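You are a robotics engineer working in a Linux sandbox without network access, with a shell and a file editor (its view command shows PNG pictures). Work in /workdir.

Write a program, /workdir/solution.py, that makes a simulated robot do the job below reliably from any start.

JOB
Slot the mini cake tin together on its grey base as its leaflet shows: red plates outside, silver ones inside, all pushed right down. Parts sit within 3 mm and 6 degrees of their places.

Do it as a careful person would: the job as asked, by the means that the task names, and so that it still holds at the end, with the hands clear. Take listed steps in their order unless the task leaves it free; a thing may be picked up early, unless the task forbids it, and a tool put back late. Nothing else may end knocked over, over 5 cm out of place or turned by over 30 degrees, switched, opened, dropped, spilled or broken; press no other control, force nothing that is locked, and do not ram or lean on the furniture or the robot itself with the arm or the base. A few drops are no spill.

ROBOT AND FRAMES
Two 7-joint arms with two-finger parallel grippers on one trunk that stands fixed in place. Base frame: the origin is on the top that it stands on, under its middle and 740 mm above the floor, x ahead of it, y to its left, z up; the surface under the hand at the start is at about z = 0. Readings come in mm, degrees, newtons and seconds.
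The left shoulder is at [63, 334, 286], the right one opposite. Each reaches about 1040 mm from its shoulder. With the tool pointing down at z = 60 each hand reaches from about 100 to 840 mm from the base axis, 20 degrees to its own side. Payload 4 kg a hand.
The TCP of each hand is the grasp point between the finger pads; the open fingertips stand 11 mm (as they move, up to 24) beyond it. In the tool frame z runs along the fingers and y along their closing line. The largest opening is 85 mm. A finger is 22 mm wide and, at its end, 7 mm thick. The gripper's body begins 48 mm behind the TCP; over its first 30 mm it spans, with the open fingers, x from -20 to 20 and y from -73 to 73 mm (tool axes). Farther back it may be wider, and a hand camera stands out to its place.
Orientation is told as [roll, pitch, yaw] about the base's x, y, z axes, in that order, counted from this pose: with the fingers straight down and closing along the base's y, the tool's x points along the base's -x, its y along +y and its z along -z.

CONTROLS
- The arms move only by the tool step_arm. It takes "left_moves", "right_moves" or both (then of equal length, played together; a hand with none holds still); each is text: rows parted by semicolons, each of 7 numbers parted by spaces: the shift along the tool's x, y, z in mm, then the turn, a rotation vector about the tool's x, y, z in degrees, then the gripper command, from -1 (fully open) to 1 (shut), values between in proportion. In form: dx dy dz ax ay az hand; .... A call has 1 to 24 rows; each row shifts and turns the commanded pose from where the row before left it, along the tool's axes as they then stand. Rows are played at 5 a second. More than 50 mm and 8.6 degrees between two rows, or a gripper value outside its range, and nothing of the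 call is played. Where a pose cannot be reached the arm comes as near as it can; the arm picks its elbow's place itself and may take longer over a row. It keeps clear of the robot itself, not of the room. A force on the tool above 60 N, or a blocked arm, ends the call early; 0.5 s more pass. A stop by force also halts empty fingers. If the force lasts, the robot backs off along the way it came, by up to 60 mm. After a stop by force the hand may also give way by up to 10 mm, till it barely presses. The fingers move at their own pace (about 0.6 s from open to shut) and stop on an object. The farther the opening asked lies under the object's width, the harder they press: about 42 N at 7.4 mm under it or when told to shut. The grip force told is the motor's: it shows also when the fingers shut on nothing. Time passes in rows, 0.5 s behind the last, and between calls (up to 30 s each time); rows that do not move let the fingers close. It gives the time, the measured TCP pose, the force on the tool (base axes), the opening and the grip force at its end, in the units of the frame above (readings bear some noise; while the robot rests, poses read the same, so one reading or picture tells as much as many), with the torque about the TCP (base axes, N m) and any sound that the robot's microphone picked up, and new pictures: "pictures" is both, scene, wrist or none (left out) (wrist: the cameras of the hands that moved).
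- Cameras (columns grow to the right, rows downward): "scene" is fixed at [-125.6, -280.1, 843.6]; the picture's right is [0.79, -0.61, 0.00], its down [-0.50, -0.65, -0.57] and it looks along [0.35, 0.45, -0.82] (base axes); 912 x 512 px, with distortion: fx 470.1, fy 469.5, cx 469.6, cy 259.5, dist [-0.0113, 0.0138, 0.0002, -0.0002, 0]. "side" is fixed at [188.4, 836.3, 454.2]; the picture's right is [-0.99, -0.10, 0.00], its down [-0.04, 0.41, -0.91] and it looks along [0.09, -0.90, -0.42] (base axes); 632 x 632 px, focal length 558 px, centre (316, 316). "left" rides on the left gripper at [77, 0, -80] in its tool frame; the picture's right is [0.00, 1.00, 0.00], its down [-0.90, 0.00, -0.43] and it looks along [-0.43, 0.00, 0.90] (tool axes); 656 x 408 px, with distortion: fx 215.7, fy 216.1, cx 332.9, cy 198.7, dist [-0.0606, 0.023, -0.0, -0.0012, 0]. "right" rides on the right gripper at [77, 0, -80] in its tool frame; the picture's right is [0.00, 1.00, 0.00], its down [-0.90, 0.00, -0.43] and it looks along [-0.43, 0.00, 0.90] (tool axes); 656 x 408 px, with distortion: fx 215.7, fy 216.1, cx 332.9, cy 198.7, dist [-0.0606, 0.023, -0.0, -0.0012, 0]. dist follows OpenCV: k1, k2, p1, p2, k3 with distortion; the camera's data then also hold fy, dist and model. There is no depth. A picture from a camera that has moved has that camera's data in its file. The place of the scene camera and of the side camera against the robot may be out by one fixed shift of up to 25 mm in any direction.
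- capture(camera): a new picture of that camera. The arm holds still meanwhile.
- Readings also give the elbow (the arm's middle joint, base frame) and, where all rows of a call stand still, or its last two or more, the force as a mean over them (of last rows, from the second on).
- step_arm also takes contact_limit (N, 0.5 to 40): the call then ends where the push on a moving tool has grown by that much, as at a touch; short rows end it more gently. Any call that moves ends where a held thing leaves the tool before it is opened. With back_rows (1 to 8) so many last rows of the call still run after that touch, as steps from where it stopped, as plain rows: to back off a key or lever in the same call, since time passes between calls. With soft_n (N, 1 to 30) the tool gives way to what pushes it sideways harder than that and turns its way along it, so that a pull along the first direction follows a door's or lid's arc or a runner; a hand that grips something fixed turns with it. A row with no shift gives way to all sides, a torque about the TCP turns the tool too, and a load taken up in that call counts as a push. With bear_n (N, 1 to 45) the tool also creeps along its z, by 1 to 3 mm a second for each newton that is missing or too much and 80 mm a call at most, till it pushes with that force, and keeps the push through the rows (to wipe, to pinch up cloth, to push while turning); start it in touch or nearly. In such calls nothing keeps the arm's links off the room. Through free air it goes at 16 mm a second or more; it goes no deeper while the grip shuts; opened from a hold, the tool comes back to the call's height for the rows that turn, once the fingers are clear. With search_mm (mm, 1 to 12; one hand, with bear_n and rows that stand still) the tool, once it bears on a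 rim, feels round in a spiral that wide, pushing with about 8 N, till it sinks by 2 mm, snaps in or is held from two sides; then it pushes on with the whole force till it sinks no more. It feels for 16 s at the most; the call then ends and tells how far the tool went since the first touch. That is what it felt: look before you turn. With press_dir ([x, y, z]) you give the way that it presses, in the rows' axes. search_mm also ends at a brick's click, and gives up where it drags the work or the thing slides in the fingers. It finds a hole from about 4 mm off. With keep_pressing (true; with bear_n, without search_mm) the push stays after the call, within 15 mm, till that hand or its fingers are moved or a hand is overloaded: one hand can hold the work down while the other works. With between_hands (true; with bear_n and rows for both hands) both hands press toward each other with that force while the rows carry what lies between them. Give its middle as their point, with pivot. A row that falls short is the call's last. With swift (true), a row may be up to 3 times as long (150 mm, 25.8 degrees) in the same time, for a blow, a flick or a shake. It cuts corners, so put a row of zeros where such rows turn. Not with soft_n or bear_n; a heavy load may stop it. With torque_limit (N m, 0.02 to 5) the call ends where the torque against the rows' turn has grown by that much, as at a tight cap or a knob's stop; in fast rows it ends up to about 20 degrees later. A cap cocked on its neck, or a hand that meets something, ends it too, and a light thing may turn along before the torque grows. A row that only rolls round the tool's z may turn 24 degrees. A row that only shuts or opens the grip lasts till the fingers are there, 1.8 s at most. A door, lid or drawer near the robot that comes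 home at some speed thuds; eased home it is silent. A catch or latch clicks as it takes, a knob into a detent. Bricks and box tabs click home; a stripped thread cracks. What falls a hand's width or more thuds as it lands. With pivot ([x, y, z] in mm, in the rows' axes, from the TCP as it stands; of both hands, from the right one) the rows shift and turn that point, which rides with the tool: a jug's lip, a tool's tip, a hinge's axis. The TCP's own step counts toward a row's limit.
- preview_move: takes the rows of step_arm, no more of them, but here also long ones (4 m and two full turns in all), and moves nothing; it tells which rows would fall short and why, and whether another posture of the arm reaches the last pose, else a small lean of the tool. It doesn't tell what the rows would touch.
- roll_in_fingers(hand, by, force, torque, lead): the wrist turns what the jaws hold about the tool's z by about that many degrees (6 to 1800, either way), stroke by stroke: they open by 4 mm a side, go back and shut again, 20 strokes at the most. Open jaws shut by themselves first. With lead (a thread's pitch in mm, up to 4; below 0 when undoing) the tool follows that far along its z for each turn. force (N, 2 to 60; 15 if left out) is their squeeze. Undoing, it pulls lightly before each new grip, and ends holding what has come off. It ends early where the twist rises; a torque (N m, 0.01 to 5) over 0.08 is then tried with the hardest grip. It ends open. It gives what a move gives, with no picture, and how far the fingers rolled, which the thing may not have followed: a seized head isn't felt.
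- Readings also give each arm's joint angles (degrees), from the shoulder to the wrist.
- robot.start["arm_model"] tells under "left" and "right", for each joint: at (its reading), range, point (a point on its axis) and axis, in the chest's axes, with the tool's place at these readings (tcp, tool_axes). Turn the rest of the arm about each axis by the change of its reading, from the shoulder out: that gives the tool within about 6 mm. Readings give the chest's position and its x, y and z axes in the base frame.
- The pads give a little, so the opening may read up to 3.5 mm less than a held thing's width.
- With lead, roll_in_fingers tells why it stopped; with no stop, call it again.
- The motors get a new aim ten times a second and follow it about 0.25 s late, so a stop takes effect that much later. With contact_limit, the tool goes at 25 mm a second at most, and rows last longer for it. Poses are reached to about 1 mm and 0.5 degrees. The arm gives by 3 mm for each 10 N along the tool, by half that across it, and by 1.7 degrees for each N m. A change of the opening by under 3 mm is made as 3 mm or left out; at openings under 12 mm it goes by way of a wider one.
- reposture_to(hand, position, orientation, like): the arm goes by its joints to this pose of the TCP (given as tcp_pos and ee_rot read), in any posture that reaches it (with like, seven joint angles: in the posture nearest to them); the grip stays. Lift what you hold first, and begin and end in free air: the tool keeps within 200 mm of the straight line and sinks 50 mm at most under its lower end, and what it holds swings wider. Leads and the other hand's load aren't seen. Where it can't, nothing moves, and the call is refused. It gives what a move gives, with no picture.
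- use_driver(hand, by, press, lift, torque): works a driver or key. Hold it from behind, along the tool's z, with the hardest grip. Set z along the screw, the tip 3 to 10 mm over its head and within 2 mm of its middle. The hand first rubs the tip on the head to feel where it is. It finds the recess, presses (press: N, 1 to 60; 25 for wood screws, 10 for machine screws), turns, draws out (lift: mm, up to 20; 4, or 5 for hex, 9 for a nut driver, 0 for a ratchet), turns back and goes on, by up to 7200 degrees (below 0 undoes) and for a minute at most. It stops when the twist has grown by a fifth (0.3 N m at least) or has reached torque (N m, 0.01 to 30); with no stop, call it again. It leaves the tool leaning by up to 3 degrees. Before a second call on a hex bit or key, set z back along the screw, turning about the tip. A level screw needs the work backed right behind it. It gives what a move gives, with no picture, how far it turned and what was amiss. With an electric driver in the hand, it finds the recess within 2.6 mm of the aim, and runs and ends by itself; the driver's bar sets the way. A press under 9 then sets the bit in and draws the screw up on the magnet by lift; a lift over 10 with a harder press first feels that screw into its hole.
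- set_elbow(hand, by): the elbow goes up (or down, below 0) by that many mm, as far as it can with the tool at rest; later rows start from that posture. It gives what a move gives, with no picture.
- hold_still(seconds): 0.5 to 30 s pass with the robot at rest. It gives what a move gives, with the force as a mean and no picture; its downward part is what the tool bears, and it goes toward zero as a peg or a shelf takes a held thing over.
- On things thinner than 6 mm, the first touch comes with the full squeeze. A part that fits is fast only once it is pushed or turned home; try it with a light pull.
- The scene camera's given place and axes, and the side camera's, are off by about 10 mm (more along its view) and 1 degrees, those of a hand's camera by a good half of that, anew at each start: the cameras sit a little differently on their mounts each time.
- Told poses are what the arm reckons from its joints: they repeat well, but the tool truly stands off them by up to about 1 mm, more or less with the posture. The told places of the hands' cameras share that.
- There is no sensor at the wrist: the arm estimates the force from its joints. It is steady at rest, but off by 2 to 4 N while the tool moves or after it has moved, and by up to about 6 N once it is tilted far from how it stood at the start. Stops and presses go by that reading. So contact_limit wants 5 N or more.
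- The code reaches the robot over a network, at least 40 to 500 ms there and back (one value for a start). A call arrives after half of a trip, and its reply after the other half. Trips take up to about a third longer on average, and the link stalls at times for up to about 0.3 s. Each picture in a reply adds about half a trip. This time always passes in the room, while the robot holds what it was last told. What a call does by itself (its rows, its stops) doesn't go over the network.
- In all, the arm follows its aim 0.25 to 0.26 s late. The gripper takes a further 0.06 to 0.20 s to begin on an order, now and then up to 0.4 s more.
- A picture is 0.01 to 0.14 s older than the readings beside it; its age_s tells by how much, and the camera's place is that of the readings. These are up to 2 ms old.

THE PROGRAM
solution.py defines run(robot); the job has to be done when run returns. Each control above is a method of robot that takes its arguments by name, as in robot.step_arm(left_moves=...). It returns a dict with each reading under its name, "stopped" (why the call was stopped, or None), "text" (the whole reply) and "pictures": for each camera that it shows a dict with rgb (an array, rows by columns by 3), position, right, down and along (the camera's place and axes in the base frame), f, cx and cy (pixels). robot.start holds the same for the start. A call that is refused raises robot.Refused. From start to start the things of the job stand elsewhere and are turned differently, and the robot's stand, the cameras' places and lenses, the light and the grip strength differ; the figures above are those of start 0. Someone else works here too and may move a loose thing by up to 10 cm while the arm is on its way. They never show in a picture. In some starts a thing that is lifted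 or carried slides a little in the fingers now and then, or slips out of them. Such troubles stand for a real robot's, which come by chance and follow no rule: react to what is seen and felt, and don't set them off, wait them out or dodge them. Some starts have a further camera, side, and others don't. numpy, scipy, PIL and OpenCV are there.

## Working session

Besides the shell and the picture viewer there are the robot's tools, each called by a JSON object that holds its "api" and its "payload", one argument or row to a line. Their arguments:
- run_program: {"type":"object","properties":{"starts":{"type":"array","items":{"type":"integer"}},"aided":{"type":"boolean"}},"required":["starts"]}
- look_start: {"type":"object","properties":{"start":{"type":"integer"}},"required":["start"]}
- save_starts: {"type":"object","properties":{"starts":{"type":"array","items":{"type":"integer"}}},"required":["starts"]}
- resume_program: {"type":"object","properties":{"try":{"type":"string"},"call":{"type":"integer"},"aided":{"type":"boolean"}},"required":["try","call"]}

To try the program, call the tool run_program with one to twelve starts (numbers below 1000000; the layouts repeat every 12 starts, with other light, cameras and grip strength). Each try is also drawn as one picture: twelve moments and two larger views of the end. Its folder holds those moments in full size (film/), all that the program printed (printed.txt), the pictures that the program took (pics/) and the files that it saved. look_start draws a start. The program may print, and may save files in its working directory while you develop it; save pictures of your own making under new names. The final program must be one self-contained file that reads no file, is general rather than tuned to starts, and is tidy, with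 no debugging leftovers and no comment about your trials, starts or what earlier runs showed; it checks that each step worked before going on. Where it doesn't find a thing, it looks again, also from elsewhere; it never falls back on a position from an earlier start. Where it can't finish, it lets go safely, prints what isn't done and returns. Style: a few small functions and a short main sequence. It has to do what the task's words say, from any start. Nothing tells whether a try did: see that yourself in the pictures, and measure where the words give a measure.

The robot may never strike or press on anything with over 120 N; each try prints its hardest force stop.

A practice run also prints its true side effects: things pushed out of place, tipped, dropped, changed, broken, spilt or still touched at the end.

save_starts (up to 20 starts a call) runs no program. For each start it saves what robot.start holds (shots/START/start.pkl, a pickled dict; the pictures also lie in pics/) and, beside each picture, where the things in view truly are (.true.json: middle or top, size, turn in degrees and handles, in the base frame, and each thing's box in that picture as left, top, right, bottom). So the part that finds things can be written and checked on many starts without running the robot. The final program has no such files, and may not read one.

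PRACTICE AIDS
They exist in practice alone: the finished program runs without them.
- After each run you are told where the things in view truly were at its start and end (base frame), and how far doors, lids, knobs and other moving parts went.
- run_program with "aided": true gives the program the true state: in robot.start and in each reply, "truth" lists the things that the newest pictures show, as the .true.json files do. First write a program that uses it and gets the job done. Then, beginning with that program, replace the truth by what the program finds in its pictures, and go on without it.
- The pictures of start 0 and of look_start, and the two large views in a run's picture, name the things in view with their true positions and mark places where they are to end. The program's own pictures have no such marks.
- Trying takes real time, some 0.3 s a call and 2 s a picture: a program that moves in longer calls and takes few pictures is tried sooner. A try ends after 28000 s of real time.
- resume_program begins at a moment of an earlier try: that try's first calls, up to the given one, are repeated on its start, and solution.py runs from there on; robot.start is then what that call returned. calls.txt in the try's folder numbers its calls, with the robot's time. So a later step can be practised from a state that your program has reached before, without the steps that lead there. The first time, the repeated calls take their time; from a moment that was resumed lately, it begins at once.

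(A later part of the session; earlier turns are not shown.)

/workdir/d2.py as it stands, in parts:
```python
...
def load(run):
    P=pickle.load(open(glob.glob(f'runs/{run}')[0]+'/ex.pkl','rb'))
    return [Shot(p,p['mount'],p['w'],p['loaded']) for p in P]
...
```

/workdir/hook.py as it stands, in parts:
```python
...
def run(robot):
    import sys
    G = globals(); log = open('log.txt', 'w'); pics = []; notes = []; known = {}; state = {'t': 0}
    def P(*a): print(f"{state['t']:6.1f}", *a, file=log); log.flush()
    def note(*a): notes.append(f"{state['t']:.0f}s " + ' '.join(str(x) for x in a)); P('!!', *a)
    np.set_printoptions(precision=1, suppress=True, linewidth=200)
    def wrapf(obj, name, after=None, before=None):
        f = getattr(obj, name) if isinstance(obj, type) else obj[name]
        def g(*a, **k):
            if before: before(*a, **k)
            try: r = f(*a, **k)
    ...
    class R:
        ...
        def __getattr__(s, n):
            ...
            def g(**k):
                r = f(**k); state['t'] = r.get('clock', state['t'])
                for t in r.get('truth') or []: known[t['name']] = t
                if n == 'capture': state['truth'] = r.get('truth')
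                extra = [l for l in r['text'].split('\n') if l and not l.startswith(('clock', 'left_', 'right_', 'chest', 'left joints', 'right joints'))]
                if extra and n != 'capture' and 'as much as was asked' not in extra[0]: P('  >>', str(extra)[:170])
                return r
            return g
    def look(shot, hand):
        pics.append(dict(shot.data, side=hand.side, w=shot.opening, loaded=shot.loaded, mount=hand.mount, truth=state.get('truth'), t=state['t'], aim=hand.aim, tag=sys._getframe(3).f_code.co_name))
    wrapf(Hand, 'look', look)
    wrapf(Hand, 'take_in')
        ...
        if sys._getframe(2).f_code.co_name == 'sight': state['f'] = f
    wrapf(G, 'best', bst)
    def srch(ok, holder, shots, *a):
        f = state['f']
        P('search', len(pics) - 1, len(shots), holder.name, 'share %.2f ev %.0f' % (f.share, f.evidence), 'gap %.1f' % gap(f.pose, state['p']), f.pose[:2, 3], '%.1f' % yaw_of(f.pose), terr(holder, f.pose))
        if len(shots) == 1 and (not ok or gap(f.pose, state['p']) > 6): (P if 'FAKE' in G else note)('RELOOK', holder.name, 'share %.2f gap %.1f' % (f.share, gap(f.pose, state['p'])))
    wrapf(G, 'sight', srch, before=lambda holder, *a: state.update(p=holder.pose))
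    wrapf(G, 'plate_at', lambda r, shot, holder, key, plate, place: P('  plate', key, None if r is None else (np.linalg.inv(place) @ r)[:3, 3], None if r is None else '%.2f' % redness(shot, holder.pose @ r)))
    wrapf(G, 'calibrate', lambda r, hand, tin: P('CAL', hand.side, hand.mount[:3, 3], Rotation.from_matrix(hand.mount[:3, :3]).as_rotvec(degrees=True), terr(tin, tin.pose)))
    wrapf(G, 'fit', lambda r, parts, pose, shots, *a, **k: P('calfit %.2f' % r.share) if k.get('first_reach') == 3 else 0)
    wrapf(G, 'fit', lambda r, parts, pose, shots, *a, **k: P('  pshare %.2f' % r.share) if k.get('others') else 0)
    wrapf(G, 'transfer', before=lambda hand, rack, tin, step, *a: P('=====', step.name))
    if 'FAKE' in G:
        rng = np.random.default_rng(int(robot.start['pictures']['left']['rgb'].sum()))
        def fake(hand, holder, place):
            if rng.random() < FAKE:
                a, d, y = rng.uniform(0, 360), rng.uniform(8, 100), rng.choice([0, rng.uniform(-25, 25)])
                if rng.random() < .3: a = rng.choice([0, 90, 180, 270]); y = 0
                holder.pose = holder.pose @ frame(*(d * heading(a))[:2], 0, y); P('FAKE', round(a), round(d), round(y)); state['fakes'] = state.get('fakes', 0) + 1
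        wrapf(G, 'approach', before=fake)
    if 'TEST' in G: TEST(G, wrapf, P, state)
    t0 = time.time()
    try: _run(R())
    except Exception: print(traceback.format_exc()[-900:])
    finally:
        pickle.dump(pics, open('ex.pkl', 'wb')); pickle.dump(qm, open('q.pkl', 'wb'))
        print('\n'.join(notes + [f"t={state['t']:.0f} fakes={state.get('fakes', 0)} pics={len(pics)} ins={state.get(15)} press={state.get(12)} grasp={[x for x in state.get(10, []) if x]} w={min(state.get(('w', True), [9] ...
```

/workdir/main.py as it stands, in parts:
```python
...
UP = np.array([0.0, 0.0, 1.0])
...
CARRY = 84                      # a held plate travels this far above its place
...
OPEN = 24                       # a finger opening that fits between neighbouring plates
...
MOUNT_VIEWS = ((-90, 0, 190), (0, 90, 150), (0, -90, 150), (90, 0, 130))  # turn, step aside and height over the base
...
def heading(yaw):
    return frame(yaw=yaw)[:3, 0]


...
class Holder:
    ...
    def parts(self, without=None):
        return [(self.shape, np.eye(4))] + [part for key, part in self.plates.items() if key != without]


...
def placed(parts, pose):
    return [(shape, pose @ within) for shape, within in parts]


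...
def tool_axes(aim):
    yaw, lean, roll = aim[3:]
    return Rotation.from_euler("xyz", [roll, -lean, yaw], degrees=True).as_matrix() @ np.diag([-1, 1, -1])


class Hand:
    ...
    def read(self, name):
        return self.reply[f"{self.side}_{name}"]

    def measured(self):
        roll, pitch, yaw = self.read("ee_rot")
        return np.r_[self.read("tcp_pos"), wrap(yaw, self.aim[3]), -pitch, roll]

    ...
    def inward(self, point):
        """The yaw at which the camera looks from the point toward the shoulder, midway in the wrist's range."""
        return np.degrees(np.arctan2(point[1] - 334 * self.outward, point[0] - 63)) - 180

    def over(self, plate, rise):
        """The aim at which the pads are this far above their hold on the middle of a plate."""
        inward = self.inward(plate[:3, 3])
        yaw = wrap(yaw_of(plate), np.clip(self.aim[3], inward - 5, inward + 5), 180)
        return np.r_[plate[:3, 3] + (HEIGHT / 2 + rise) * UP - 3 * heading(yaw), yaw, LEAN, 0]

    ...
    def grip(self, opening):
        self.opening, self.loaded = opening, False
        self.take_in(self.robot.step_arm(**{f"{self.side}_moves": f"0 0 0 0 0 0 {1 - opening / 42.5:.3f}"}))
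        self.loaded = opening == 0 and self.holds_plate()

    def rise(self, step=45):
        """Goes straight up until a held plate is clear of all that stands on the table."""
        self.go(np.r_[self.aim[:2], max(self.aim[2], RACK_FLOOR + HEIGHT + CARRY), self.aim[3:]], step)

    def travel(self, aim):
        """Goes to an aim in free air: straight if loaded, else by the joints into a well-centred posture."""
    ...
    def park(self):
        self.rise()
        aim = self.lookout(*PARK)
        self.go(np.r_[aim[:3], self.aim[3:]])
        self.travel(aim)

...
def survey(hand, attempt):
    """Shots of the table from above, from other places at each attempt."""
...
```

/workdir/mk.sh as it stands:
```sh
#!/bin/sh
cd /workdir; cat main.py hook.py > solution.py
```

View /workdir/tmp.png

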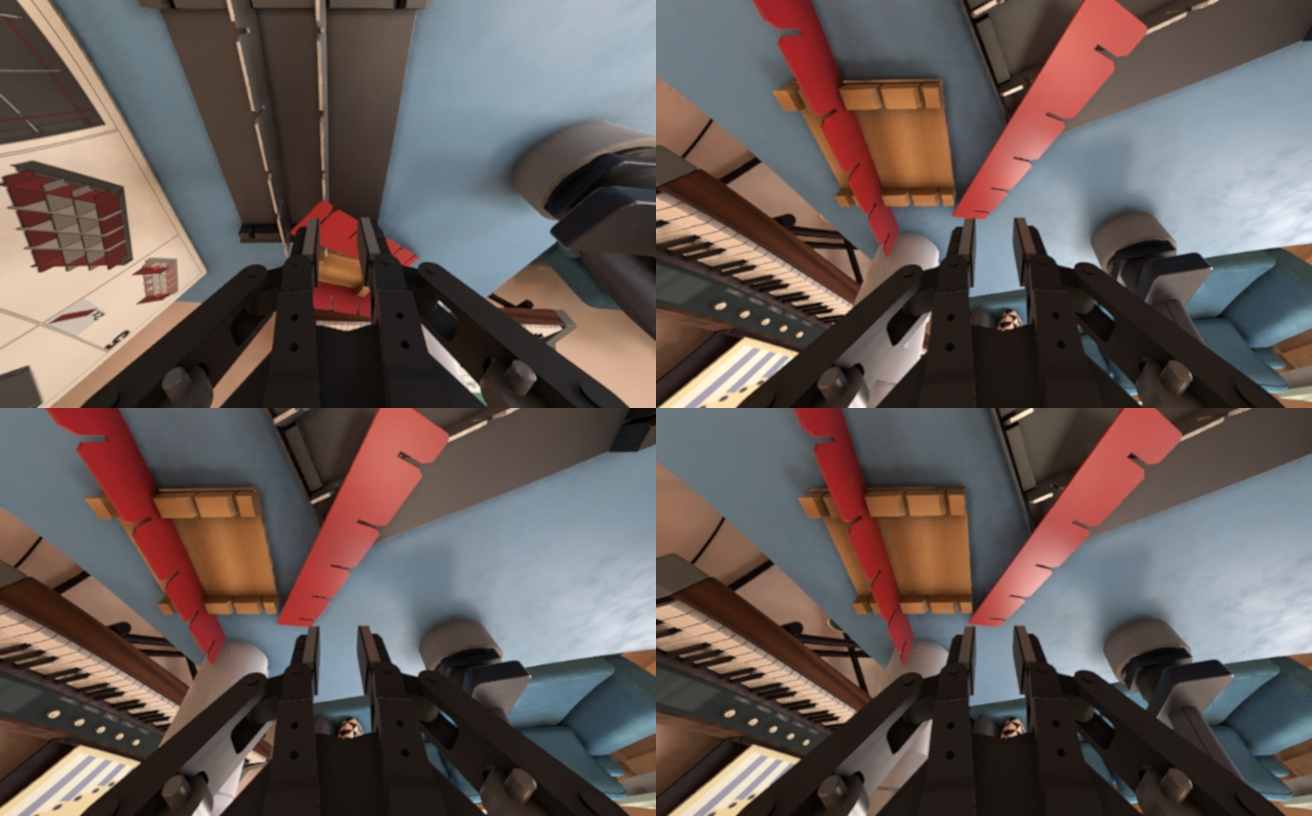

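```bash
cd /workdir && cp main.py main_v2.py
cat > testD.py <<'E'

def TEST(G, wrapf, P, state):
    """Drops plate DROPS[k] in mid carry, saves pictures of where it fell, and stops."""
    rng = np.random.default_rng(state['seed'])
    n = {'plate': 0, 'at': int(rng.integers(1, 10))}
    def new(hand, rack, tin, step, *a): n.update(plate=n['plate'] + 1, rack=rack, tin=tin, step=step)
    wrapf(G, 'transfer', before=new)
    def before(hand, holder, place):
        if hand.loaded and n['plate'] == n['at']:
            aim = hand.over(holder.pose @ place, CARRY); way = aim - hand.aim
            count = int(np.ceil(max(np.linalg.norm(way[:3]) / 45, np.linalg.norm(way[3:]) / 8, 1)))
            path = np.linspace(hand.aim, aim, count + 1); k = int(rng.integers(0, count - 1))
            rows = [[*tool_axes(a).T @ (b - a)[:3], *Rotation.from_matrix(tool_axes(a).T @ tool_axes(b)).as_rotvec(degrees=True), 1 if i < k else 0.75] for i, (a, b) in enumerate(zip(path, path[1:]))]
            hand.reply = hand.robot.step_arm(**{hand.side + '_moves': ';'.join(' '.join(f'{v:.3f}' for v in r) for r in rows)})
            hand.aim, hand.loaded = hand.measured(), False
            hand.grip(OPEN); hand.rise()
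            shots = survey(hand, 0)
            rack, tin = n['rack'], n['tin']
            known = placed(rack.parts(), rack.pose) + placed(tin.parts(), tin.pose)
            ts = [t for s in shots for t in state['truths'][-3:] for t in t if ' tin ' in t['name'] and ('long' in t['name'] or 'short' in t['name']) and t['name'].startswith(rack.name.split()[2])]
            t = max(ts, key=lambda t: min(np.linalg.norm(p[:3, 3] - t['centre']) for _, p in known))
            c = np.array([*t['centre'][:2], 0])
            for turn, aside, height in MOUNT_VIEWS:
                yaw = hand.inward(c) + turn
                hand.travel(np.r_[c + aside * heading(yaw + 90) + (height + 30) * UP, yaw, 0, 0])
                shots.append(hand.look())
            print('DROP', n['at'], k, count, t)
            pickle.dump(dict(shots=[(s.data, s.mount, s.opening) for s in shots], truth=t, kind=rack.name.split()[2], side=hand.side,
                             rack=(rack.pose, {y: p for y, (_, p) in rack.plates.items()}), tin=(tin.pose, {k: p for k, (_, p) in tin.plates.items()}), mounts=state['mounts']), open('drop.pkl', 'wb'))
            hand.park()
            raise Done
    wrapf(G, 'approach', before=before)
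class Done(Exception): pass
E
python3 - <<'E'
h=open('/workdir/hook.py').read()
h=h.replace("state = {'t': 0}","state = {'t': 0, 'seed': int(robot.start['pictures']['left']['rgb'].sum()) if robot.start.get('pictures') else 0, 'truths': [], 'mounts': {}}")
h=h.replace("if n == 'capture': state['truth'] = r.get('truth')","if n == 'capture': state['truth'] = r.get('truth'); state['truths'].append(r.get('truth') or [])")
h=h.replace("    def look(shot, hand):\n","    def look(shot, hand):\n        state['mounts'][hand.side] = hand.mount\n")
h=h.replace("    wrapf(G, 'calibrate', lambda r, hand, tin: P(","    wrapf(G, 'calibrate', lambda r, hand, tin: state['mounts'].update({hand.side: hand.mount}))\n    wrapf(G, 'calibrate', lambda r, hand, tin: P(")
h=h.replace("    except Exception: print(traceback.format_exc()[-900:])","    except Exception as e:\n        if type(e).__name__ != 'Done': print(traceback.format_exc()[-900:])")
open('/workdir/hook.py','w').write(h)
E
./mk.sh; cat testD.py >> solution.py
```

```text
(no output)
```

{"api": "run_program", "payload": {
  "starts": [24,25,26,27,28,29,30,31,32,33,34,35],
  "aided": true
}}

```text
start 24: the program ran to its end; ended at 180 s after 68 calls; force stops 0; side effects: none; picture: runs/016_start24/film.png
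truly, at the start (base frame, mm): cake tin base middle [293.0, 81.0, 13.0], turned -13.0 degrees; long tin side middle [258.0, 324.0, 32.0], turned 20.0 degrees; long tin divider middle [246.0, 356.0, 32.0], turned 20.0 degrees; long tin divider middle [281.0, 260.0, 32.0], turned 20.0 degrees; long tin side middle [269.0, 292.0, 32.0], turned 20.0 degrees; short tin side middle [267.0, -188.0, 32.0], turned -24.0 degrees; short tin divider middle [239.0, -250.0, 32.0], turned -24.0 degrees; short tin divider middle [281.0, -157.0, 32.0], turned -24.0 degrees; short tin divider middle [253.0, -219.0, 32.0], turned -24.0 degrees; short tin side middle [295.0, -126.0, 32.0], turned -24.0 degrees; mini cake tin leaflet middle [602.0, 195.0, 133.0], turned -94.0 degrees; short plate rack middle [267.0, -188.0, 12.0], turned -24.0 degrees; long plate rack middle [263.0, 308.0, 12.0], turned 20.0 degrees; pusher middle [320.0, -345.0, 42.0], turned -90.0 degrees; pusher block middle [320.0, -380.0, 16.0], turned -90.0 degrees; push pop tube middle [230.0, -335.0, 33.0], turned -90.0 degrees
truly, at the end (base frame, mm): cake tin base middle [293.0, 81.0, 13.0], turned -13.0 degrees; long tin side middle [258.0, 324.0, 32.0], turned 20.0 degrees; long tin divider middle [246.0, 356.0, 32.0], turned 20.0 degrees; long tin divider middle [280.0, 260.0, 32.0], turned 20.0 degrees; long tin side middle [269.0, 292.0, 32.0], turned 20.0 degrees; short tin side middle [267.0, -188.0, 32.0], turned -24.0 degrees; short tin divider middle [239.0, -250.0, 32.0], turned -24.0 degrees; short tin divider middle [281.0, -157.0, 32.0], turned -24.0 degrees; short tin divider middle [253.0, -219.0, 32.0], turned -24.0 degrees; short tin side middle [295.0, -126.0, 32.0], turned -24.0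 degrees; pusher middle [320.0, -345.0, 42.0], turned -90.0 degrees; pusher middle [321.0, -416.0, 42.0], turned -90.0 degrees; pusher block middle [320.0, -380.0, 16.0], turned -90.0 degrees; push pop tube middle [230.0, -335.0, 33.0], turned -90.0 degrees; push pop tube middle [230.0, -420.0, 33.0], turned -90.0 degrees; long plate rack middle [263.0, 308.0, 12.0], turned 20.0 degrees
DROP 1 0 5 {'name': 'long tin divider', 'centre': [280.0, 260.0, 32.0], 'size': [240.0, 2.0, 48.0], 'yaw': 20.0, 'tilt': 0, 'foot_top_z': [8.0, 56.0]}
t=180 fakes=0 pics=23 ins=None press=None grasp=[] w=2.2/0

start 25: the program ran to its end; ended at 348 s after 163 calls; force stops 0; side effects: none; picture: runs/016_start25/film.png
truly, at the start (base frame, mm): cake tin base middle [290.0, 12.0, 13.0], turned -86.0 degrees; long tin side middle [290.0, 267.0, 32.0], turned -3.0 degrees; long tin divider middle [292.0, 301.0, 32.0], turned -3.0 degrees; long tin divider middle [286.0, 199.0, 32.0], turned -3.0 degrees; long tin side middle [288.0, 233.0, 32.0], turned -3.0 degrees; short tin side middle [236.0, -225.0, 32.0], turned -2.0 degrees; short tin divider middle [234.0, -293.0, 32.0], turned -2.0 degrees; short tin divider middle [238.0, -191.0, 32.0], turned -2.0 degrees; short tin divider middle [235.0, -259.0, 32.0], turned -2.0 degrees; short tin side middle [239.0, -157.0, 32.0], turned -2.0 degrees; mini cake tin leaflet middle [572.0, 101.0, 133.0], turned -96.0 degrees; pusher middle [320.0, -395.0, 42.0], turned -90.0 degrees; long plate rack middle [289.0, 250.0, 12.0], turned -3.0 degrees; short plate rack middle [236.0, -225.0, 12.0], turned -2.0 degrees; pusher middle [321.0, -466.0, 42.0], turned -90.0 degrees; pusher block middle [320.0, -430.0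, 16.0], turned -90.0 degrees
truly, at the end (base frame, mm): cake tin base middle [290.0, 12.0, 13.0], turned -86.0 degrees; long tin side middle [365.0, 17.0, 28.0], turned -86.0 degrees; long tin divider middle [266.0, 11.0, 28.0], turned -86.0 degrees; long tin divider middle [315.0, 14.0, 28.0], turned -86.0 degrees; long tin side middle [216.0, 7.0, 28.0], turned -86.0 degrees; short tin side middle [236.0, -228.0, 32.0], turned -2.0 degrees; short tin divider middle [234.0, -295.0, 32.0], turned -2.0 degrees; short tin divider middle [291.0, 12.0, 28.0], turned 4.0 degrees; short tin divider middle [290.0, -55.0, 53.0], turned -1.0 degrees; short tin side middle [239.0, -160.0, 32.0], turned -2.0 degrees; pusher middle [320.0, -395.0, 42.0], turned -90.0 degrees; pusher middle [321.0, -466.0, 42.0], turned -90.0 degrees; push pop tube middle [230.0, -385.0, 33.0], turned -90.0 degrees; pusher block middle [320.0, -430.0, 16.0], turned -90.0 degrees; push pop tube middle [230.0, -470.0, 33.0], turned -90.0 degrees; long plate rack middle [289.0, 250.0, 12.0], turned -3.0 degrees
DROP 6 4 6 {'name': 'short tin divider', 'centre': [290.0, -55.0, 53.0], 'size': [174.0, 2.0, 48.0], 'yaw': -1.0, 'tilt': 90, 'foot_top_z': [52.0, 54.0]}
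t=348 fakes=0 pics=39 ins=[-0.1 0.6 -0.3 -0.1 -0.2] press=[0.3 0.5 0.5 -5.9 0.4] grasp=[] w=2.0/0.0

start 26: the program ran to its end; ended at 329 s after 134 calls; force stops 0; side effects: none; picture: runs/016_start26/film.png
truly, at the start (base frame, mm): cake tin base middle [345.0, 74.0, 13.0], turned 75.0 degrees; long tin side middle [337.0, 326.0, 32.0], turned 0.0 degrees; long tin divider middle [337.0, 360.0, 32.0], turned 0.0 degrees; long tin divider middle [337.0, 258.0, 32.0], turned 0.0 degrees; long tin side middle [337.0, 292.0, 32.0], turned 0.0 degrees; short tin side middle [247.0, -193.0, 32.0], turned -5.0 degrees; short tin divider middle [241.0, -261.0, 32.0], turned -5.0 degrees; short tin divider middle [250.0, -159.0, 32.0], turned -5.0 degrees; short tin divider middle [244.0, -227.0, 32.0], turned -5.0 degrees; short tin side middle [253.0, -125.0, 32.0], turned -5.0 degrees; mini cake tin leaflet middle [602.0, 155.0, 133.0], turned -90.0 degrees; long plate rack middle [337.0, 309.0, 12.0], turned 0.0 degrees; pusher middle [320.0, -345.0, 42.0], turned -90.0 degrees; short plate rack middle [247.0, -193.0, 12.0], turned -5.0 degrees; pusher middle [321.0, -416.0, 42.0], turned -90.0 degrees; pusher block middle [320.0, -380.0, 16.0], turned -90.0 degrees
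truly, at the end (base frame, mm): cake tin base middle [345.0, 74.0, 13.0], turned 75.0 degrees; long tin side middle [282.0, 204.0, 33.0], turned -47.0 degrees; long tin divider middle [369.0, 69.0, 28.0], turned -105.0 degrees; long tin divider middle [322.0, 81.0, 28.0], turned -105.0 degrees; long tin side middle [418.0, 55.0, 28.0], turned -105.0 degrees; short tin side middle [247.0, -193.0, 32.0], turned -5.0 degrees; short tin divider middle [241.0, -261.0, 32.0], turned -5.0 degrees; short tin divider middle [250.0, -159.0, 32.0], turned -5.0 degrees; short tin divider middle [244.0, -227.0, 32.0], turned -5.0 degrees; short tin side middle [253.0, -125.0, 32.0], turned -5.0 degrees; pusher middle [320.0, -345.0, 42.0], turned -90.0 degrees; pusher middle [321.0, -416.0, 42.0], turned -90.0 degrees; pusher block middle [320.0, -380.0, 16.0], turned -90.0 degrees; push pop tube middle [230.0, -335.0, 33.0], turned -90.0 degrees; push pop tube middle [230.0, -420.0, 33.0], turned -90.0 degrees; long plate rack middle [337.0, 311.0, 12.0], turned 0.0 degrees
DROP 4 6 14 {'name': 'long tin side', 'centre': [282.0, 204.0, 33.0], 'size': [240.0, 2.0, 48.0], 'yaw': -47.0, 'tilt': 98, 'foot_top_z': [0.0, 66.0]}
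218s SLIPPED at [ 341.3  293.7  122.3 -179.9]
t=328 fakes=0 pics=35 ins=[0.2 -0.2 7.9] press=[0.4 0.6 0.6] grasp=[] w=2.0/0.0

start 27: the program ran to its end; ended at 338 s after 145 calls; force stops 0; side effects: none; picture: runs/016_start27/film.png
truly, at the start (base frame, mm): cake tin base middle [318.0, 40.0, 13.0], turned 177.0 degrees; long tin side middle [340.0, 271.0, 32.0], turned -4.0 degrees; long tin divider middle [343.0, 305.0, 32.0], turned -4.0 degrees; long tin divider middle [336.0, 203.0, 32.0], turned -4.0 degrees; long tin side middle [338.0, 237.0, 32.0], turned -4.0 degrees; short tin side middle [383.0, -189.0, 32.0], turned -8.0 degrees; short tin divider middle [373.0, -257.0, 32.0], turned -8.0 degrees; short tin divider middle [388.0, -156.0, 32.0], turned -8.0 degrees; short tin divider middle [378.0, -223.0, 32.0], turned -8.0 degrees; short tin side middle [393.0, -122.0, 32.0], turned -8.0 degrees; short plate rack middle [383.0, -189.0, 12.0], turned -8.0 degrees; pusher middle [320.0, -345.0, 42.0], turned -90.0 degrees; long plate rack middle [339.0, 254.0, 12.0], turned -4.0 degrees; mini cake tin leaflet middle [608.0, 30.0, 133.0], turned -89.0 degrees; pusher middle [321.0, -416.0, 42.0], turned -90.0 degrees; pusher block middle [320.0, -380.0, 16.0], turned -90.0 degrees
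truly, at the end (base frame, mm): cake tin base middle [318.0, 40.0, 13.0], turned 177.0 degrees; long tin side middle [321.0, 116.0, 28.0], turned -3.0 degrees; long tin divider middle [316.0, 15.0, 28.0], turned -3.0 degrees; long tin divider middle [319.0, 65.0, 28.0], turned -3.0 degrees; long tin side middle [313.0, -34.0, 28.0], turned -3.0 degrees; short tin side middle [383.0, -190.0, 32.0], turned -8.0 degrees; short tin divider middle [314.0, -10.0, 28.0], turned 87.0 degrees; short tin divider middle [388.0, -156.0, 32.0], turned -8.0 degrees; short tin divider middle [378.0, -224.0, 32.0], turned -8.0 degrees; short tin side middle [393.0, -123.0, 32.0], turned -8.0 degrees; pusher middle [320.0, -345.0, 42.0], turned -90.0 degrees; pusher middle [321.0, -416.0, 42.0], turned -90.0 degrees; pusher block middle [320.0, -380.0, 16.0], turned -90.0 degrees; push pop tube middle [230.0, -335.0, 33.0], turned -90.0 degrees; push pop tube middle [230.0, -420.0, 33.0], turned -90.0 degrees; long plate rack middle [339.0, 254.0, 12.0], turned -4.0 degrees
DROP 5 10 12 {'name': 'short tin divider', 'centre': [314.0, -10.0, 28.0], 'size': [174.0, 2.0, 48.0], 'yaw': 87.0, 'tilt': 0, 'foot_top_z': [4.0, 52.0]}
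t=337 fakes=0 pics=36 ins=[-0.2 -0.1 -0.2 -0.9] press=[0.8 0.7 0.7 0.5] grasp=[] w=2.1/0.0

start 28: the program ran to its end; ended at 266 s after 122 calls; force stops 0; side effects: none; picture: runs/016_start28/film.png
truly, at the start (base frame, mm): cake tin base middle [292.0, 91.0, 13.0], turned 154.0 degrees; long tin side middle [303.0, 375.0, 32.0], turned 4.0 degrees; long tin divider middle [301.0, 409.0, 32.0], turned 4.0 degrees; long tin divider middle [308.0, 307.0, 32.0], turned 4.0 degrees; long tin side middle [305.0, 341.0, 32.0], turned 4.0 degrees; short tin side middle [372.0, -152.0, 32.0], turned -6.0 degrees; short tin divider middle [365.0, -220.0, 32.0], turned -6.0 degrees; short tin divider middle [375.0, -118.0, 32.0], turned -6.0 degrees; short tin divider middle [369.0, -186.0, 32.0], turned -6.0 degrees; short tin side middle [378.0, -85.0, 32.0], turned -6.0 degrees; mini cake tin leaflet middle [602.0, 64.0, 133.0], turned -91.0 degrees; short plate rack middle [372.0, -152.0, 12.0], turned -6.0 degrees; long plate rack middle [304.0, 358.0, 12.0], turned 4.0 degrees; pusher middle [320.0, -345.0, 42.0], turned -90.0 degrees; pusher block middle [320.0, -380.0, 16.0], turned -90.0 degrees; pusher middle [321.0, -416.0, 42.0], turned -90.0 degrees
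truly, at the end (base frame, mm): cake tin base middle [292.0, 91.0, 13.0], turned 154.0 degrees; long tin side middle [308.0, 243.0, 1.0], turned -11.0 degrees; long tin divider middle [302.0, 113.0, 28.0], turned -26.0 degrees; long tin divider middle [280.0, 68.0, 28.0], turned -26.0 degrees; long tin side middle [259.0, 24.0, 28.0], turned -26.0 degrees; short tin side middle [372.0, -152.0, 32.0], turned -6.0 degrees; short tin divider middle [365.0, -220.0, 32.0], turned -6.0 degrees; short tin divider middle [375.0, -118.0, 32.0], turned -6.0 degrees; short tin divider middle [369.0, -186.0, 32.0], turned -6.0 degrees; short tin side middle [378.0, -85.0, 32.0], turned -6.0 degrees; pusher middle [320.0, -345.0, 42.0], turned -90.0 degrees; pusher middle [321.0, -416.0, 42.0], turned -90.0 degrees; pusher block middle [320.0, -380.0, 16.0], turned -90.0 degrees; push pop tube middle [230.0, -335.0, 33.0], turned -90.0 degrees; long plate rack middle [304.0, 362.0, 12.0], turned 4.0 degrees; push pop tube middle [230.0, -420.0, 33.0], turned -90.0 degrees
DROP 4 2 5 {'name': 'long tin side', 'centre': [308.0, 243.0, 1.0], 'size': [240.0, 2.0, 48.0], 'yaw': -11.0, 'tilt': 90, 'foot_top_z': [0.0, 2.0]}
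t=266 fakes=0 pics=32 ins=[-0.3 -0.4 -0.3] press=[-0.9 0.3 0.7] grasp=[] w=2.1/0.0

start 29: the program ran to its end; ended at 377 s after 157 calls; force stops 0; side effects: none; picture: runs/016_start29/film.png
truly, at the start (base frame, mm): cake tin base middle [252.0, 24.0, 13.0], turned -76.0 degrees; long tin side middle [253.0, 322.0, 32.0], turned 4.0 degrees; long tin divider middle [251.0, 356.0, 32.0], turned 4.0 degrees; long tin divider middle [257.0, 254.0, 32.0], turned 4.0 degrees; long tin side middle [255.0, 288.0, 32.0], turned 4.0 degrees; short tin side middle [316.0, -233.0, 32.0], turned 9.0 degrees; short tin divider middle [327.0, -300.0, 32.0], turned 9.0 degrees; short tin divider middle [311.0, -199.0, 32.0], turned 9.0 degrees; short tin divider middle [322.0, -266.0, 32.0], turned 9.0 degrees; short tin side middle [305.0, -166.0, 32.0], turned 9.0 degrees; mini cake tin leaflet middle [515.0, 54.0, 133.0], turned -88.0 degrees; short plate rack middle [316.0, -233.0, 12.0], turned 9.0 degrees; pusher middle [270.0, -395.0, 42.0], turned -90.0 degrees; long plate rack middle [254.0, 305.0, 12.0], turned 4.0 degrees; pusher middle [271.0, -466.0, 42.0], turned -90.0 degrees; pusher block middle [270.0, -430.0, 16.0], turned -90.0 degrees
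truly, at the end (base frame, mm): cake tin base middle [252.0, 24.0, 13.0], turned -76.0 degrees; long tin side middle [325.0, 42.0, 28.0], turned -76.0 degrees; long tin divider middle [275.0, 30.0, 28.0], turned -76.0 degrees; long tin divider middle [227.0, 19.0, 28.0], turned -77.0 degrees; long tin side middle [179.0, 6.0, 28.0], turned -76.0 degrees; short tin side middle [316.0, -233.0, 32.0], turned 9.0 degrees; short tin divider middle [327.0, -300.0, 32.0], turned 9.0 degrees; short tin divider middle [304.0, -168.0, 47.0], turned 9.0 degrees; short tin divider middle [322.0, -266.0, 32.0], turned 9.0 degrees; short tin side middle [305.0, -164.0, 32.0], turned 9.0 degrees; pusher middle [270.0, -395.0, 42.0], turned -90.0 degrees; pusher middle [271.0, -466.0, 42.0], turned -90.0 degrees; pusher block middle [270.0, -430.0, 16.0], turned -90.0 degrees; long plate rack middle [253.0, 308.0, 12.0], turned 4.0 degrees; push pop tube middle [180.0, -385.0, 33.0], turned -90.0 degrees; short plate rack middle [316.0, -233.0, 12.0], turned 9.0 degrees
DROP 5 0 6 {'name': 'short tin divider', 'centre': [304.0, -168.0, 47.0], 'size': [174.0, 2.0, 48.0], 'yaw': 9.0, 'tilt': 19, 'foot_top_z': [24.0, 70.0]}
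147s SLIPPED at [ 261.   254.7  114.7 -176.9]
t=376 fakes=0 pics=39 ins=[6.4 -0.1 -0.2 0.0] press=[0.7 -0.6 0.4 0.9] grasp=[] w=2.0/0.0

start 30: the program ran to its end; ended at 431 s after 199 calls; force stops 0; side effects: none; picture: runs/016_start30/film.png
truly, at the start (base frame, mm): cake tin base middle [302.0, 70.0, 13.0], turned -173.0 degrees; long tin side middle [347.0, 329.0, 32.0], turned -13.0 degrees; long tin divider middle [354.0, 362.0, 32.0], turned -13.0 degrees; long tin divider middle [331.0, 263.0, 32.0], turned -13.0 degrees; long tin side middle [339.0, 296.0, 32.0], turned -13.0 degrees; short tin side middle [381.0, -188.0, 32.0], turned -39.0 degrees; short tin divider middle [339.0, -241.0, 32.0], turned -39.0 degrees; short tin divider middle [403.0, -161.0, 32.0], turned -39.0 degrees; short tin divider middle [360.0, -214.0, 32.0], turned -39.0 degrees; short tin side middle [424.0, -135.0, 32.0], turned -39.0 degrees; short plate rack middle [381.0, -188.0, 12.0], turned -39.0 degrees; long plate rack middle [343.0, 313.0, 12.0], turned -13.0 degrees; mini cake tin leaflet middle [610.0, 97.0, 133.0], turned -89.0 degrees; pusher middle [320.0, -345.0, 42.0], turned -90.0 degrees; pusher middle [321.0, -416.0, 42.0], turned -90.0 degrees; pusher block middle [320.0, -380.0, 16.0], turned -90.0 degrees
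truly, at the end (base frame, mm): cake tin base middle [302.0, 70.0, 13.0], turned -173.0 degrees; long tin side middle [293.0, 144.0, 28.0], turned 7.0 degrees; long tin divider middle [299.0, 95.0, 28.0], turned 7.0 degrees; long tin divider middle [306.0, 45.0, 28.0], turned 7.0 degrees; long tin side middle [312.0, -4.0, 28.0], turned 7.0 degrees; short tin side middle [379.0, -190.0, 32.0], turned -39.0 degrees; short tin divider middle [302.0, 70.0, 28.0], turned 97.0 degrees; short tin divider middle [253.0, 64.0, 28.0], turned 97.0 degrees; short tin divider middle [352.0, 76.0, 28.0], turned 97.0 degrees; short tin side middle [417.0, -45.0, 1.0], turned 6.0 degrees; pusher middle [320.0, -345.0, 42.0], turned -90.0 degrees; pusher middle [321.0, -416.0, 42.0], turned -90.0 degrees; pusher block middle [320.0, -380.0, 16.0], turned -90.0 degrees; push pop tube middle [230.0, -335.0, 33.0], turned -90.0 degrees; push pop tube middle [230.0, -420.0, 33.0], turned -90.0 degrees; long plate rack middle [343.0, 312.0, 12.0], turned -13.0 degrees
DROP 8 8 18 {'name': 'short tin side', 'centre': [417.0, -45.0, 1.0], 'size': [174.0, 2.0, 48.0], 'yaw': 6.0, 'tilt': 90, 'foot_top_z': [0.0, 2.0]}
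t=430 fakes=0 pics=45 ins=[-0.7 -0.7 -0.7 7.7 0.7 0.7 4.2] press=[0.5 -5.9 0.5 0.5 0.6 0.7 -0.7] grasp=[] w=2.0/0.0

start 31: the program ran to its end; ended at 552 s after 229 calls; force stops 0; side effects: none; picture: runs/016_start31/film.png
truly, at the start (base frame, mm): cake tin base middle [276.0, 76.0, 13.0], turned 27.0 degrees; long tin side middle [278.0, 376.0, 32.0], turned -2.0 degrees; long tin divider middle [279.0, 410.0, 32.0], turned -2.0 degrees; long tin divider middle [275.0, 308.0, 32.0], turned -2.0 degrees; long tin side middle [277.0, 342.0, 32.0], turned -2.0 degrees; short tin side middle [276.0, -179.0, 32.0], turned 15.0 degrees; short tin divider middle [293.0, -245.0, 32.0], turned 15.0 degrees; short tin divider middle [267.0, -147.0, 32.0], turned 15.0 degrees; short tin divider middle [284.0, -212.0, 32.0], turned 15.0 degrees; short tin side middle [258.0, -114.0, 32.0], turned 15.0 degrees; mini cake tin leaflet middle [590.0, 86.0, 133.0], turned -91.0 degrees; long plate rack middle [277.0, 359.0, 12.0], turned -2.0 degrees; short plate rack middle [276.0, -179.0, 12.0], turned 15.0 degrees; pusher middle [320.0, -345.0, 42.0], turned -90.0 degrees; pusher middle [321.0, -416.0, 42.0], turned -90.0 degrees; pusher block middle [320.0, -380.0, 16.0], turned -90.0 degrees
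truly, at the end (base frame, mm): cake tin base middle [276.0, 76.0, 13.0], turned 27.0 degrees; long tin side middle [243.0, 143.0, 28.0], turned 27.0 degrees; long tin divider middle [265.0, 99.0, 28.0], turned 27.0 degrees; long tin divider middle [288.0, 54.0, 28.0], turned 27.0 degrees; long tin side middle [311.0, 10.0, 28.0], turned 27.0 degrees; short tin side middle [365.0, 122.0, 28.0], turned 117.0 degrees; short tin divider middle [276.0, 76.0, 28.0], turned 117.0 degrees; short tin divider middle [321.0, 99.0, 28.0], turned 117.0 degrees; short tin divider middle [231.0, 54.0, 28.0], turned 117.0 degrees; short tin side middle [246.0, -64.0, 14.0], turned 30.0 degrees; pusher middle [320.0, -345.0, 42.0], turned -90.0 degrees; pusher middle [321.0, -416.0, 42.0], turned -90.0 degrees; pusher block middle [320.0, -380.0, 16.0], turned -90.0 degrees; push pop tube middle [230.0, -335.0, 33.0], turned -90.0 degrees; push pop tube middle [230.0, -420.0, 33.0], turned -90.0 degrees; long plate rack middle [277.0, 357.0, 12.0], turned -2.0 degrees
DROP 9 4 13 {'name': 'short tin side', 'centre': [246.0, -64.0, 14.0], 'size': [174.0, 2.0, 48.0], 'yaw': 30.0, 'tilt': 57, 'foot_top_z': [0.0, 28.0]}
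152s SLIPPED at [ 279.2  306.7  122.5 -182.4]
t=552 fakes=0 pics=51 ins=[0.0 2.9 0.4 11.0 0.0 0.6 0.0 0.1] press=[0.7 0.8 0.8 0.2 0.8 0.8 0.8 0.8] grasp=[] w=2.0/0.0

start 32: the program ran to its end; ended at 339 s after 163 calls; force stops 0; side effects: none; picture: runs/016_start32/film.png
truly, at the start (base frame, mm): cake tin base middle [317.0, 65.0, 13.0], turned -84.0 degrees; long tin side middle [292.0, 353.0, 32.0], turned 0.0 degrees; long tin divider middle [292.0, 387.0, 32.0], turned 0.0 degrees; long tin divider middle [293.0, 285.0, 32.0], turned 0.0 degrees; long tin side middle [293.0, 319.0, 32.0], turned 0.0 degrees; short tin side middle [379.0, -206.0, 32.0], turned 15.0 degrees; short tin divider middle [397.0, -271.0, 32.0], turned 15.0 degrees; short tin divider middle [370.0, -173.0, 32.0], turned 15.0 degrees; short tin divider middle [388.0, -238.0, 32.0], turned 15.0 degrees; short tin side middle [361.0, -140.0, 32.0], turned 15.0 degrees; mini cake tin leaflet middle [563.0, 157.0, 133.0], turned -89.0 degrees; short plate rack middle [379.0, -206.0, 12.0], turned 15.0 degrees; long plate rack middle [293.0, 336.0, 12.0], turned 0.0 degrees; pusher middle [320.0, -345.0, 42.0], turned -90.0 degrees; pusher middle [321.0, -416.0, 42.0], turned -90.0 degrees; pusher block middle [320.0, -380.0, 16.0], turned -90.0 degrees
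truly, at the end (base frame, mm): cake tin base middle [317.0, 65.0, 13.0], turned -84.0 degrees; long tin side middle [392.0, 72.0, 28.0], turned -84.0 degrees; long tin divider middle [342.0, 67.0, 28.0], turned -84.0 degrees; long tin divider middle [292.0, 63.0, 28.0], turned -84.0 degrees; long tin side middle [243.0, 58.0, 28.0], turned -84.0 degrees; short tin side middle [379.0, -206.0, 32.0], turned 15.0 degrees; short tin divider middle [326.0, -96.0, 1.0], turned 8.0 degrees; short tin divider middle [317.0, 65.0, 28.0], turned 6.0 degrees; short tin divider middle [388.0, -238.0, 32.0], turned 15.0 degrees; short tin side middle [361.0, -140.0, 32.0], turned 15.0 degrees; pusher middle [320.0, -345.0, 42.0], turned -90.0 degrees; pusher middle [321.0, -416.0, 42.0], turned -90.0 degrees; pusher block middle [320.0, -380.0, 16.0], turned -90.0 degrees; push pop tube middle [230.0, -335.0, 33.0], turned -90.0 degrees; push pop tube middle [230.0, -420.0, 33.0], turned -90.0 degrees; long plate rack middle [292.0, 334.0, 12.0], turned 0.0 degrees
DROP 6 3 7 {'name': 'short tin divider', 'centre': [326.0, -96.0, 1.0], 'size': [174.0, 2.0, 48.0], 'yaw': 8.0, 'tilt': 90, 'foot_top_z': [0.0, 2.0]}
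t=339 fakes=0 pics=39 ins=[0.6 6.5 7.1 0.0 0.0] press=[0.5 -0.1 0.6 0.6 0.2] grasp=[] w=2.1/0.0

start 33: the program ran to its end; ended at 293 s after 122 calls; force stops 0; side effects: none; picture: runs/016_start33/film.png
truly, at the start (base frame, mm): cake tin base middle [303.0, 55.0, 13.0], turned -90.0 degrees; long tin side middle [329.0, 308.0, 32.0], turned -22.0 degrees; long tin divider middle [341.0, 339.0, 32.0], turned -22.0 degrees; long tin divider middle [303.0, 244.0, 32.0], turned -22.0 degrees; long tin side middle [316.0, 276.0, 32.0], turned -22.0 degrees; short tin side middle [226.0, -200.0, 32.0], turned 17.0 degrees; short tin divider middle [246.0, -265.0, 32.0], turned 17.0 degrees; short tin divider middle [215.0, -168.0, 32.0], turned 17.0 degrees; short tin divider middle [236.0, -233.0, 32.0], turned 17.0 degrees; short tin side middle [205.0, -135.0, 32.0], turned 17.0 degrees; mini cake tin leaflet middle [567.0, 40.0, 133.0], turned -90.0 degrees; long plate rack middle [322.0, 292.0, 12.0], turned -22.0 degrees; short plate rack middle [226.0, -200.0, 12.0], turned 17.0 degrees; pusher middle [270.0, -395.0, 42.0], turned -90.0 degrees
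truly, at the end (base frame, mm): cake tin base middle [303.0, 55.0, 13.0], turned -90.0 degrees; long tin side middle [326.0, 213.0, 27.0], turned -45.0 degrees; long tin divider middle [277.0, 56.0, 28.0], turned -90.0 degrees; long tin divider middle [327.0, 54.0, 28.0], turned -90.0 degrees; long tin side middle [228.0, 55.0, 28.0], turned -90.0 degrees; short tin side middle [226.0, -200.0, 32.0], turned 17.0 degrees; short tin divider middle [246.0, -265.0, 32.0], turned 17.0 degrees; short tin divider middle [215.0, -168.0, 32.0], turned 17.0 degrees; short tin divider middle [236.0, -233.0, 32.0], turned 17.0 degrees; short tin side middle [205.0, -135.0, 32.0], turned 17.0 degrees; pusher middle [270.0, -395.0, 42.0], turned -90.0 degrees; pusher middle [271.0, -466.0, 42.0], turned -90.0 degrees; pusher block middle [270.0, -430.0, 16.0], turned -90.0 degrees; long plate rack middle [322.0, 292.0, 12.0], turned -22.0 degrees; push pop tube middle [180.0, -385.0, 33.0], turned -90.0 degrees; push pop tube middle [180.0, -470.0, 33.0], turned -90.0 degrees
DROP 4 2 9 {'name': 'long tin side', 'centre': [326.0, 213.0, 27.0], 'size': [240.0, 2.0, 48.0], 'yaw': -45.0, 'tilt': 89, 'foot_top_z': [24.0, 29.0]}
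t=293 fakes=0 pics=32 ins=[-0.5 -2.7 -0.8] press=[0.0 0.9 0.5] grasp=[] w=2.0/0.0

start 34: the program ran to its end; ended at 313 s after 122 calls; force stops 0; side effects: none; picture: runs/016_start34/film.png
truly, at the start (base frame, mm): cake tin base middle [295.0, 15.0, 13.0], turned -83.0 degrees; long tin side middle [234.0, 278.0, 32.0], turned -16.0 degrees; long tin divider middle [243.0, 311.0, 32.0], turned -16.0 degrees; long tin divider middle [215.0, 213.0, 32.0], turned -16.0 degrees; long tin side middle [225.0, 245.0, 32.0], turned -16.0 degrees; short tin side middle [345.0, -253.0, 32.0], turned -12.0 degrees; short tin divider middle [331.0, -319.0, 32.0], turned -12.0 degrees; short tin divider middle [352.0, -219.0, 32.0], turned -12.0 degrees; short tin divider middle [338.0, -286.0, 32.0], turned -12.0 degrees; short tin side middle [359.0, -186.0, 32.0], turned -12.0 degrees; mini cake tin leaflet middle [560.0, 64.0, 133.0], turned -88.0 degrees; short plate rack middle [345.0, -253.0, 12.0], turned -12.0 degrees; pusher middle [270.0, -395.0, 42.0], turned -90.0 degrees; pusher middle [271.0, -466.0, 42.0], turned -90.0 degrees; pusher block middle [270.0, -430.0, 16.0], turned -90.0 degrees; push pop leaflet middle [519.0, -630.0, 133.0], turned -90.0 degrees
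truly, at the end (base frame, mm): cake tin base middle [294.0, 15.0, 13.0], turned -83.0 degrees; long tin side middle [240.0, 209.0, 26.0], turned -27.0 degrees; long tin divider middle [270.0, 12.0, 28.0], turned -83.0 degrees; long tin divider middle [319.0, 19.0, 28.0], turned -83.0 degrees; long tin side middle [219.0, 6.0, 28.0], turned -83.0 degrees; short tin side middle [345.0, -253.0, 32.0], turned -12.0 degrees; short tin divider middle [331.0, -319.0, 32.0], turned -12.0 degrees; short tin divider middle [352.0, -219.0, 32.0], turned -12.0 degrees; short tin divider middle [338.0, -286.0, 32.0], turned -12.0 degrees; short tin side middle [359.0, -186.0, 32.0], turned -12.0 degrees; pusher middle [270.0, -395.0, 42.0], turned -90.0 degrees; pusher middle [271.0, -466.0, 42.0], turned -90.0 degrees; pusher block middle [270.0, -430.0, 16.0], turned -90.0 degrees; push pop tube middle [180.0, -385.0, 33.0], turned -90.0 degrees; short plate rack middle [345.0, -253.0, 12.0], turned -12.0 degrees; push pop tube middle [180.0, -470.0, 33.0], turned -90.0 degrees
DROP 4 1 9 {'name': 'long tin side', 'centre': [240.0, 209.0, 26.0], 'size': [240.0, 2.0, 48.0], 'yaw': -27.0, 'tilt': 90, 'foot_top_z': [24.0, 28.0]}
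t=313 fakes=0 pics=32 ins=[-0.4 -1.0 -0.4] press=[-1.2 -1.1 -1.0] grasp=[] w=2.0/0.0

start 35: the program ran to its end; ended at 205 s after 68 calls; force stops 0; side effects: none; picture: runs/016_start35/film.png
truly, at the start (base frame, mm): cake tin base middle [238.0, 25.0, 13.0], turned -83.0 degrees; long tin side middle [265.0, 297.0, 32.0], turned -21.0 degrees; long tin divider middle [278.0, 329.0, 32.0], turned -21.0 degrees; long tin divider middle [241.0, 234.0, 32.0], turned -21.0 degrees; long tin side middle [253.0, 265.0, 32.0], turned -21.0 degrees; short tin side middle [291.0, -230.0, 32.0], turned -14.0 degrees; short tin divider middle [274.0, -296.0, 32.0], turned -14.0 degrees; short tin divider middle [299.0, -197.0, 32.0], turned -14.0 degrees; short tin divider middle [282.0, -263.0, 32.0], turned -14.0 degrees; short tin side middle [307.0, -164.0, 32.0], turned -14.0 degrees; mini cake tin leaflet middle [516.0, -35.0, 133.0], turned -90.0 degrees; short plate rack middle [291.0, -230.0, 12.0], turned -14.0 degrees; long plate rack middle [259.0, 281.0, 12.0], turned -21.0 degrees; pusher middle [270.0, -395.0, 42.0], turned -90.0 degrees; pusher middle [271.0, -466.0, 42.0], turned -90.0 degrees; pusher block middle [270.0, -430.0, 16.0], turned -90.0 degrees
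truly, at the end (base frame, mm): cake tin base middle [238.0, 25.0, 13.0], turned -83.0 degrees; long tin side middle [265.0, 297.0, 32.0], turned -21.0 degrees; long tin divider middle [247.0, 148.0, 27.0], turned -49.0 degrees; long tin divider middle [241.0, 235.0, 32.0], turned -21.0 degrees; long tin side middle [253.0, 265.0, 32.0], turned -21.0 degrees; short tin side middle [291.0, -230.0, 32.0], turned -14.0 degrees; short tin divider middle [274.0, -296.0, 32.0], turned -14.0 degrees; short tin divider middle [299.0, -197.0, 32.0], turned -14.0 degrees; short tin divider middle [282.0, -263.0, 32.0], turned -14.0 degrees; short tin side middle [307.0, -164.0, 32.0], turned -14.0 degrees; pusher middle [270.0, -395.0, 42.0], turned -90.0 degrees; pusher middle [271.0, -466.0, 42.0], turned -90.0 degrees; pusher block middle [270.0, -430.0, 16.0], turned -90.0 degrees; push pop tube middle [180.0, -385.0, 33.0], turned -90.0 degrees; long plate rack middle [259.0, 281.0, 12.0], turned -21.0 degrees; push pop tube middle [180.0, -470.0, 33.0], turned -90.0 degrees
DROP 1 3 8 {'name': 'long tin divider', 'centre': [247.0, 148.0, 27.0], 'size': [240.0, 2.0, 48.0], 'yaw': -49.0, 'tilt': 96, 'foot_top_z': [4.0, 50.0]}
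t=205 fakes=0 pics=23 ins=None press=None grasp=[] w=2.0/0
```

```bash
cd /workdir; grep -h -B3 -A1 "touch True dz 6\.[01]" runs/016_start25/log.txt runs/016_start30/log.txt | cut -c1-170; grep -h "touch True dz 12" runs/016_start25/log.txt | head -3 | cut -c1-120; python3 - <<'E'
import pickle,cv2,numpy as np
t=[]
for s in range(24,36):
    d=pickle.load(open(f'runs/016_start{s}/drop.pkl','rb'))
    im=d['shots'][4][0]['rgb'][:290,90:570,::-1].copy()
    cv2.putText(im,str(s),(5,25),0,.8,(0,255,255),2); t.append(im)
cv2.imwrite('tmp.png',np.vstack([np.hstack(t[i:i+3]) for i in range(0,12,3)]))
E
```

```text
 228.0 search 25 1 base share 0.48 ev 234 gap 1.0 [290.9  11.5] -85.6 [0.5 0.9 0.4]
 234.1 touch True dz 11.9 F [-1.5, -3.2, 0.6] dxy [-0.6 -0.9]
 237.4 grip False 0.0 26.3
 239.7 touch True dz 6.1 F [0.7, -0.2, 0.2] dxy [3.8 0.9]
 244.5 search 26 1 base share 0.52 ev 376 gap 1.6 [291.7  11.9] -85.9 [0.3 1.7 0.1]
--
 164.3 search 19 1 base share 0.72 ev 199 gap 0.6 [302.2  69.1] 7.2 [-0.1  1.   0.2]
 170.3 touch True dz 11.3 F [0.2, 0.3, 1.5] dxy [-0.4  0.6]
 173.9 grip False 0.0 18.0
 176.3 touch True dz 6.1 F [1.1, -1.1, 1.6] dxy [ 1.2 -3.2]
 178.8 ===== long red plate at -75 mm
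 150.6 touch True dz 12.3 F [-1.2, -0.8, 1.2] dxy [ 0.7 -0. ]
 174.5 touch True dz 12.6 F [-1.9, -1.9, 0.7] dxy [-0.9 -0.4]
 180.2 touch True dz 12.5 F [0.3, -0.5, 1.6] dxy [1.6 1. ]
```

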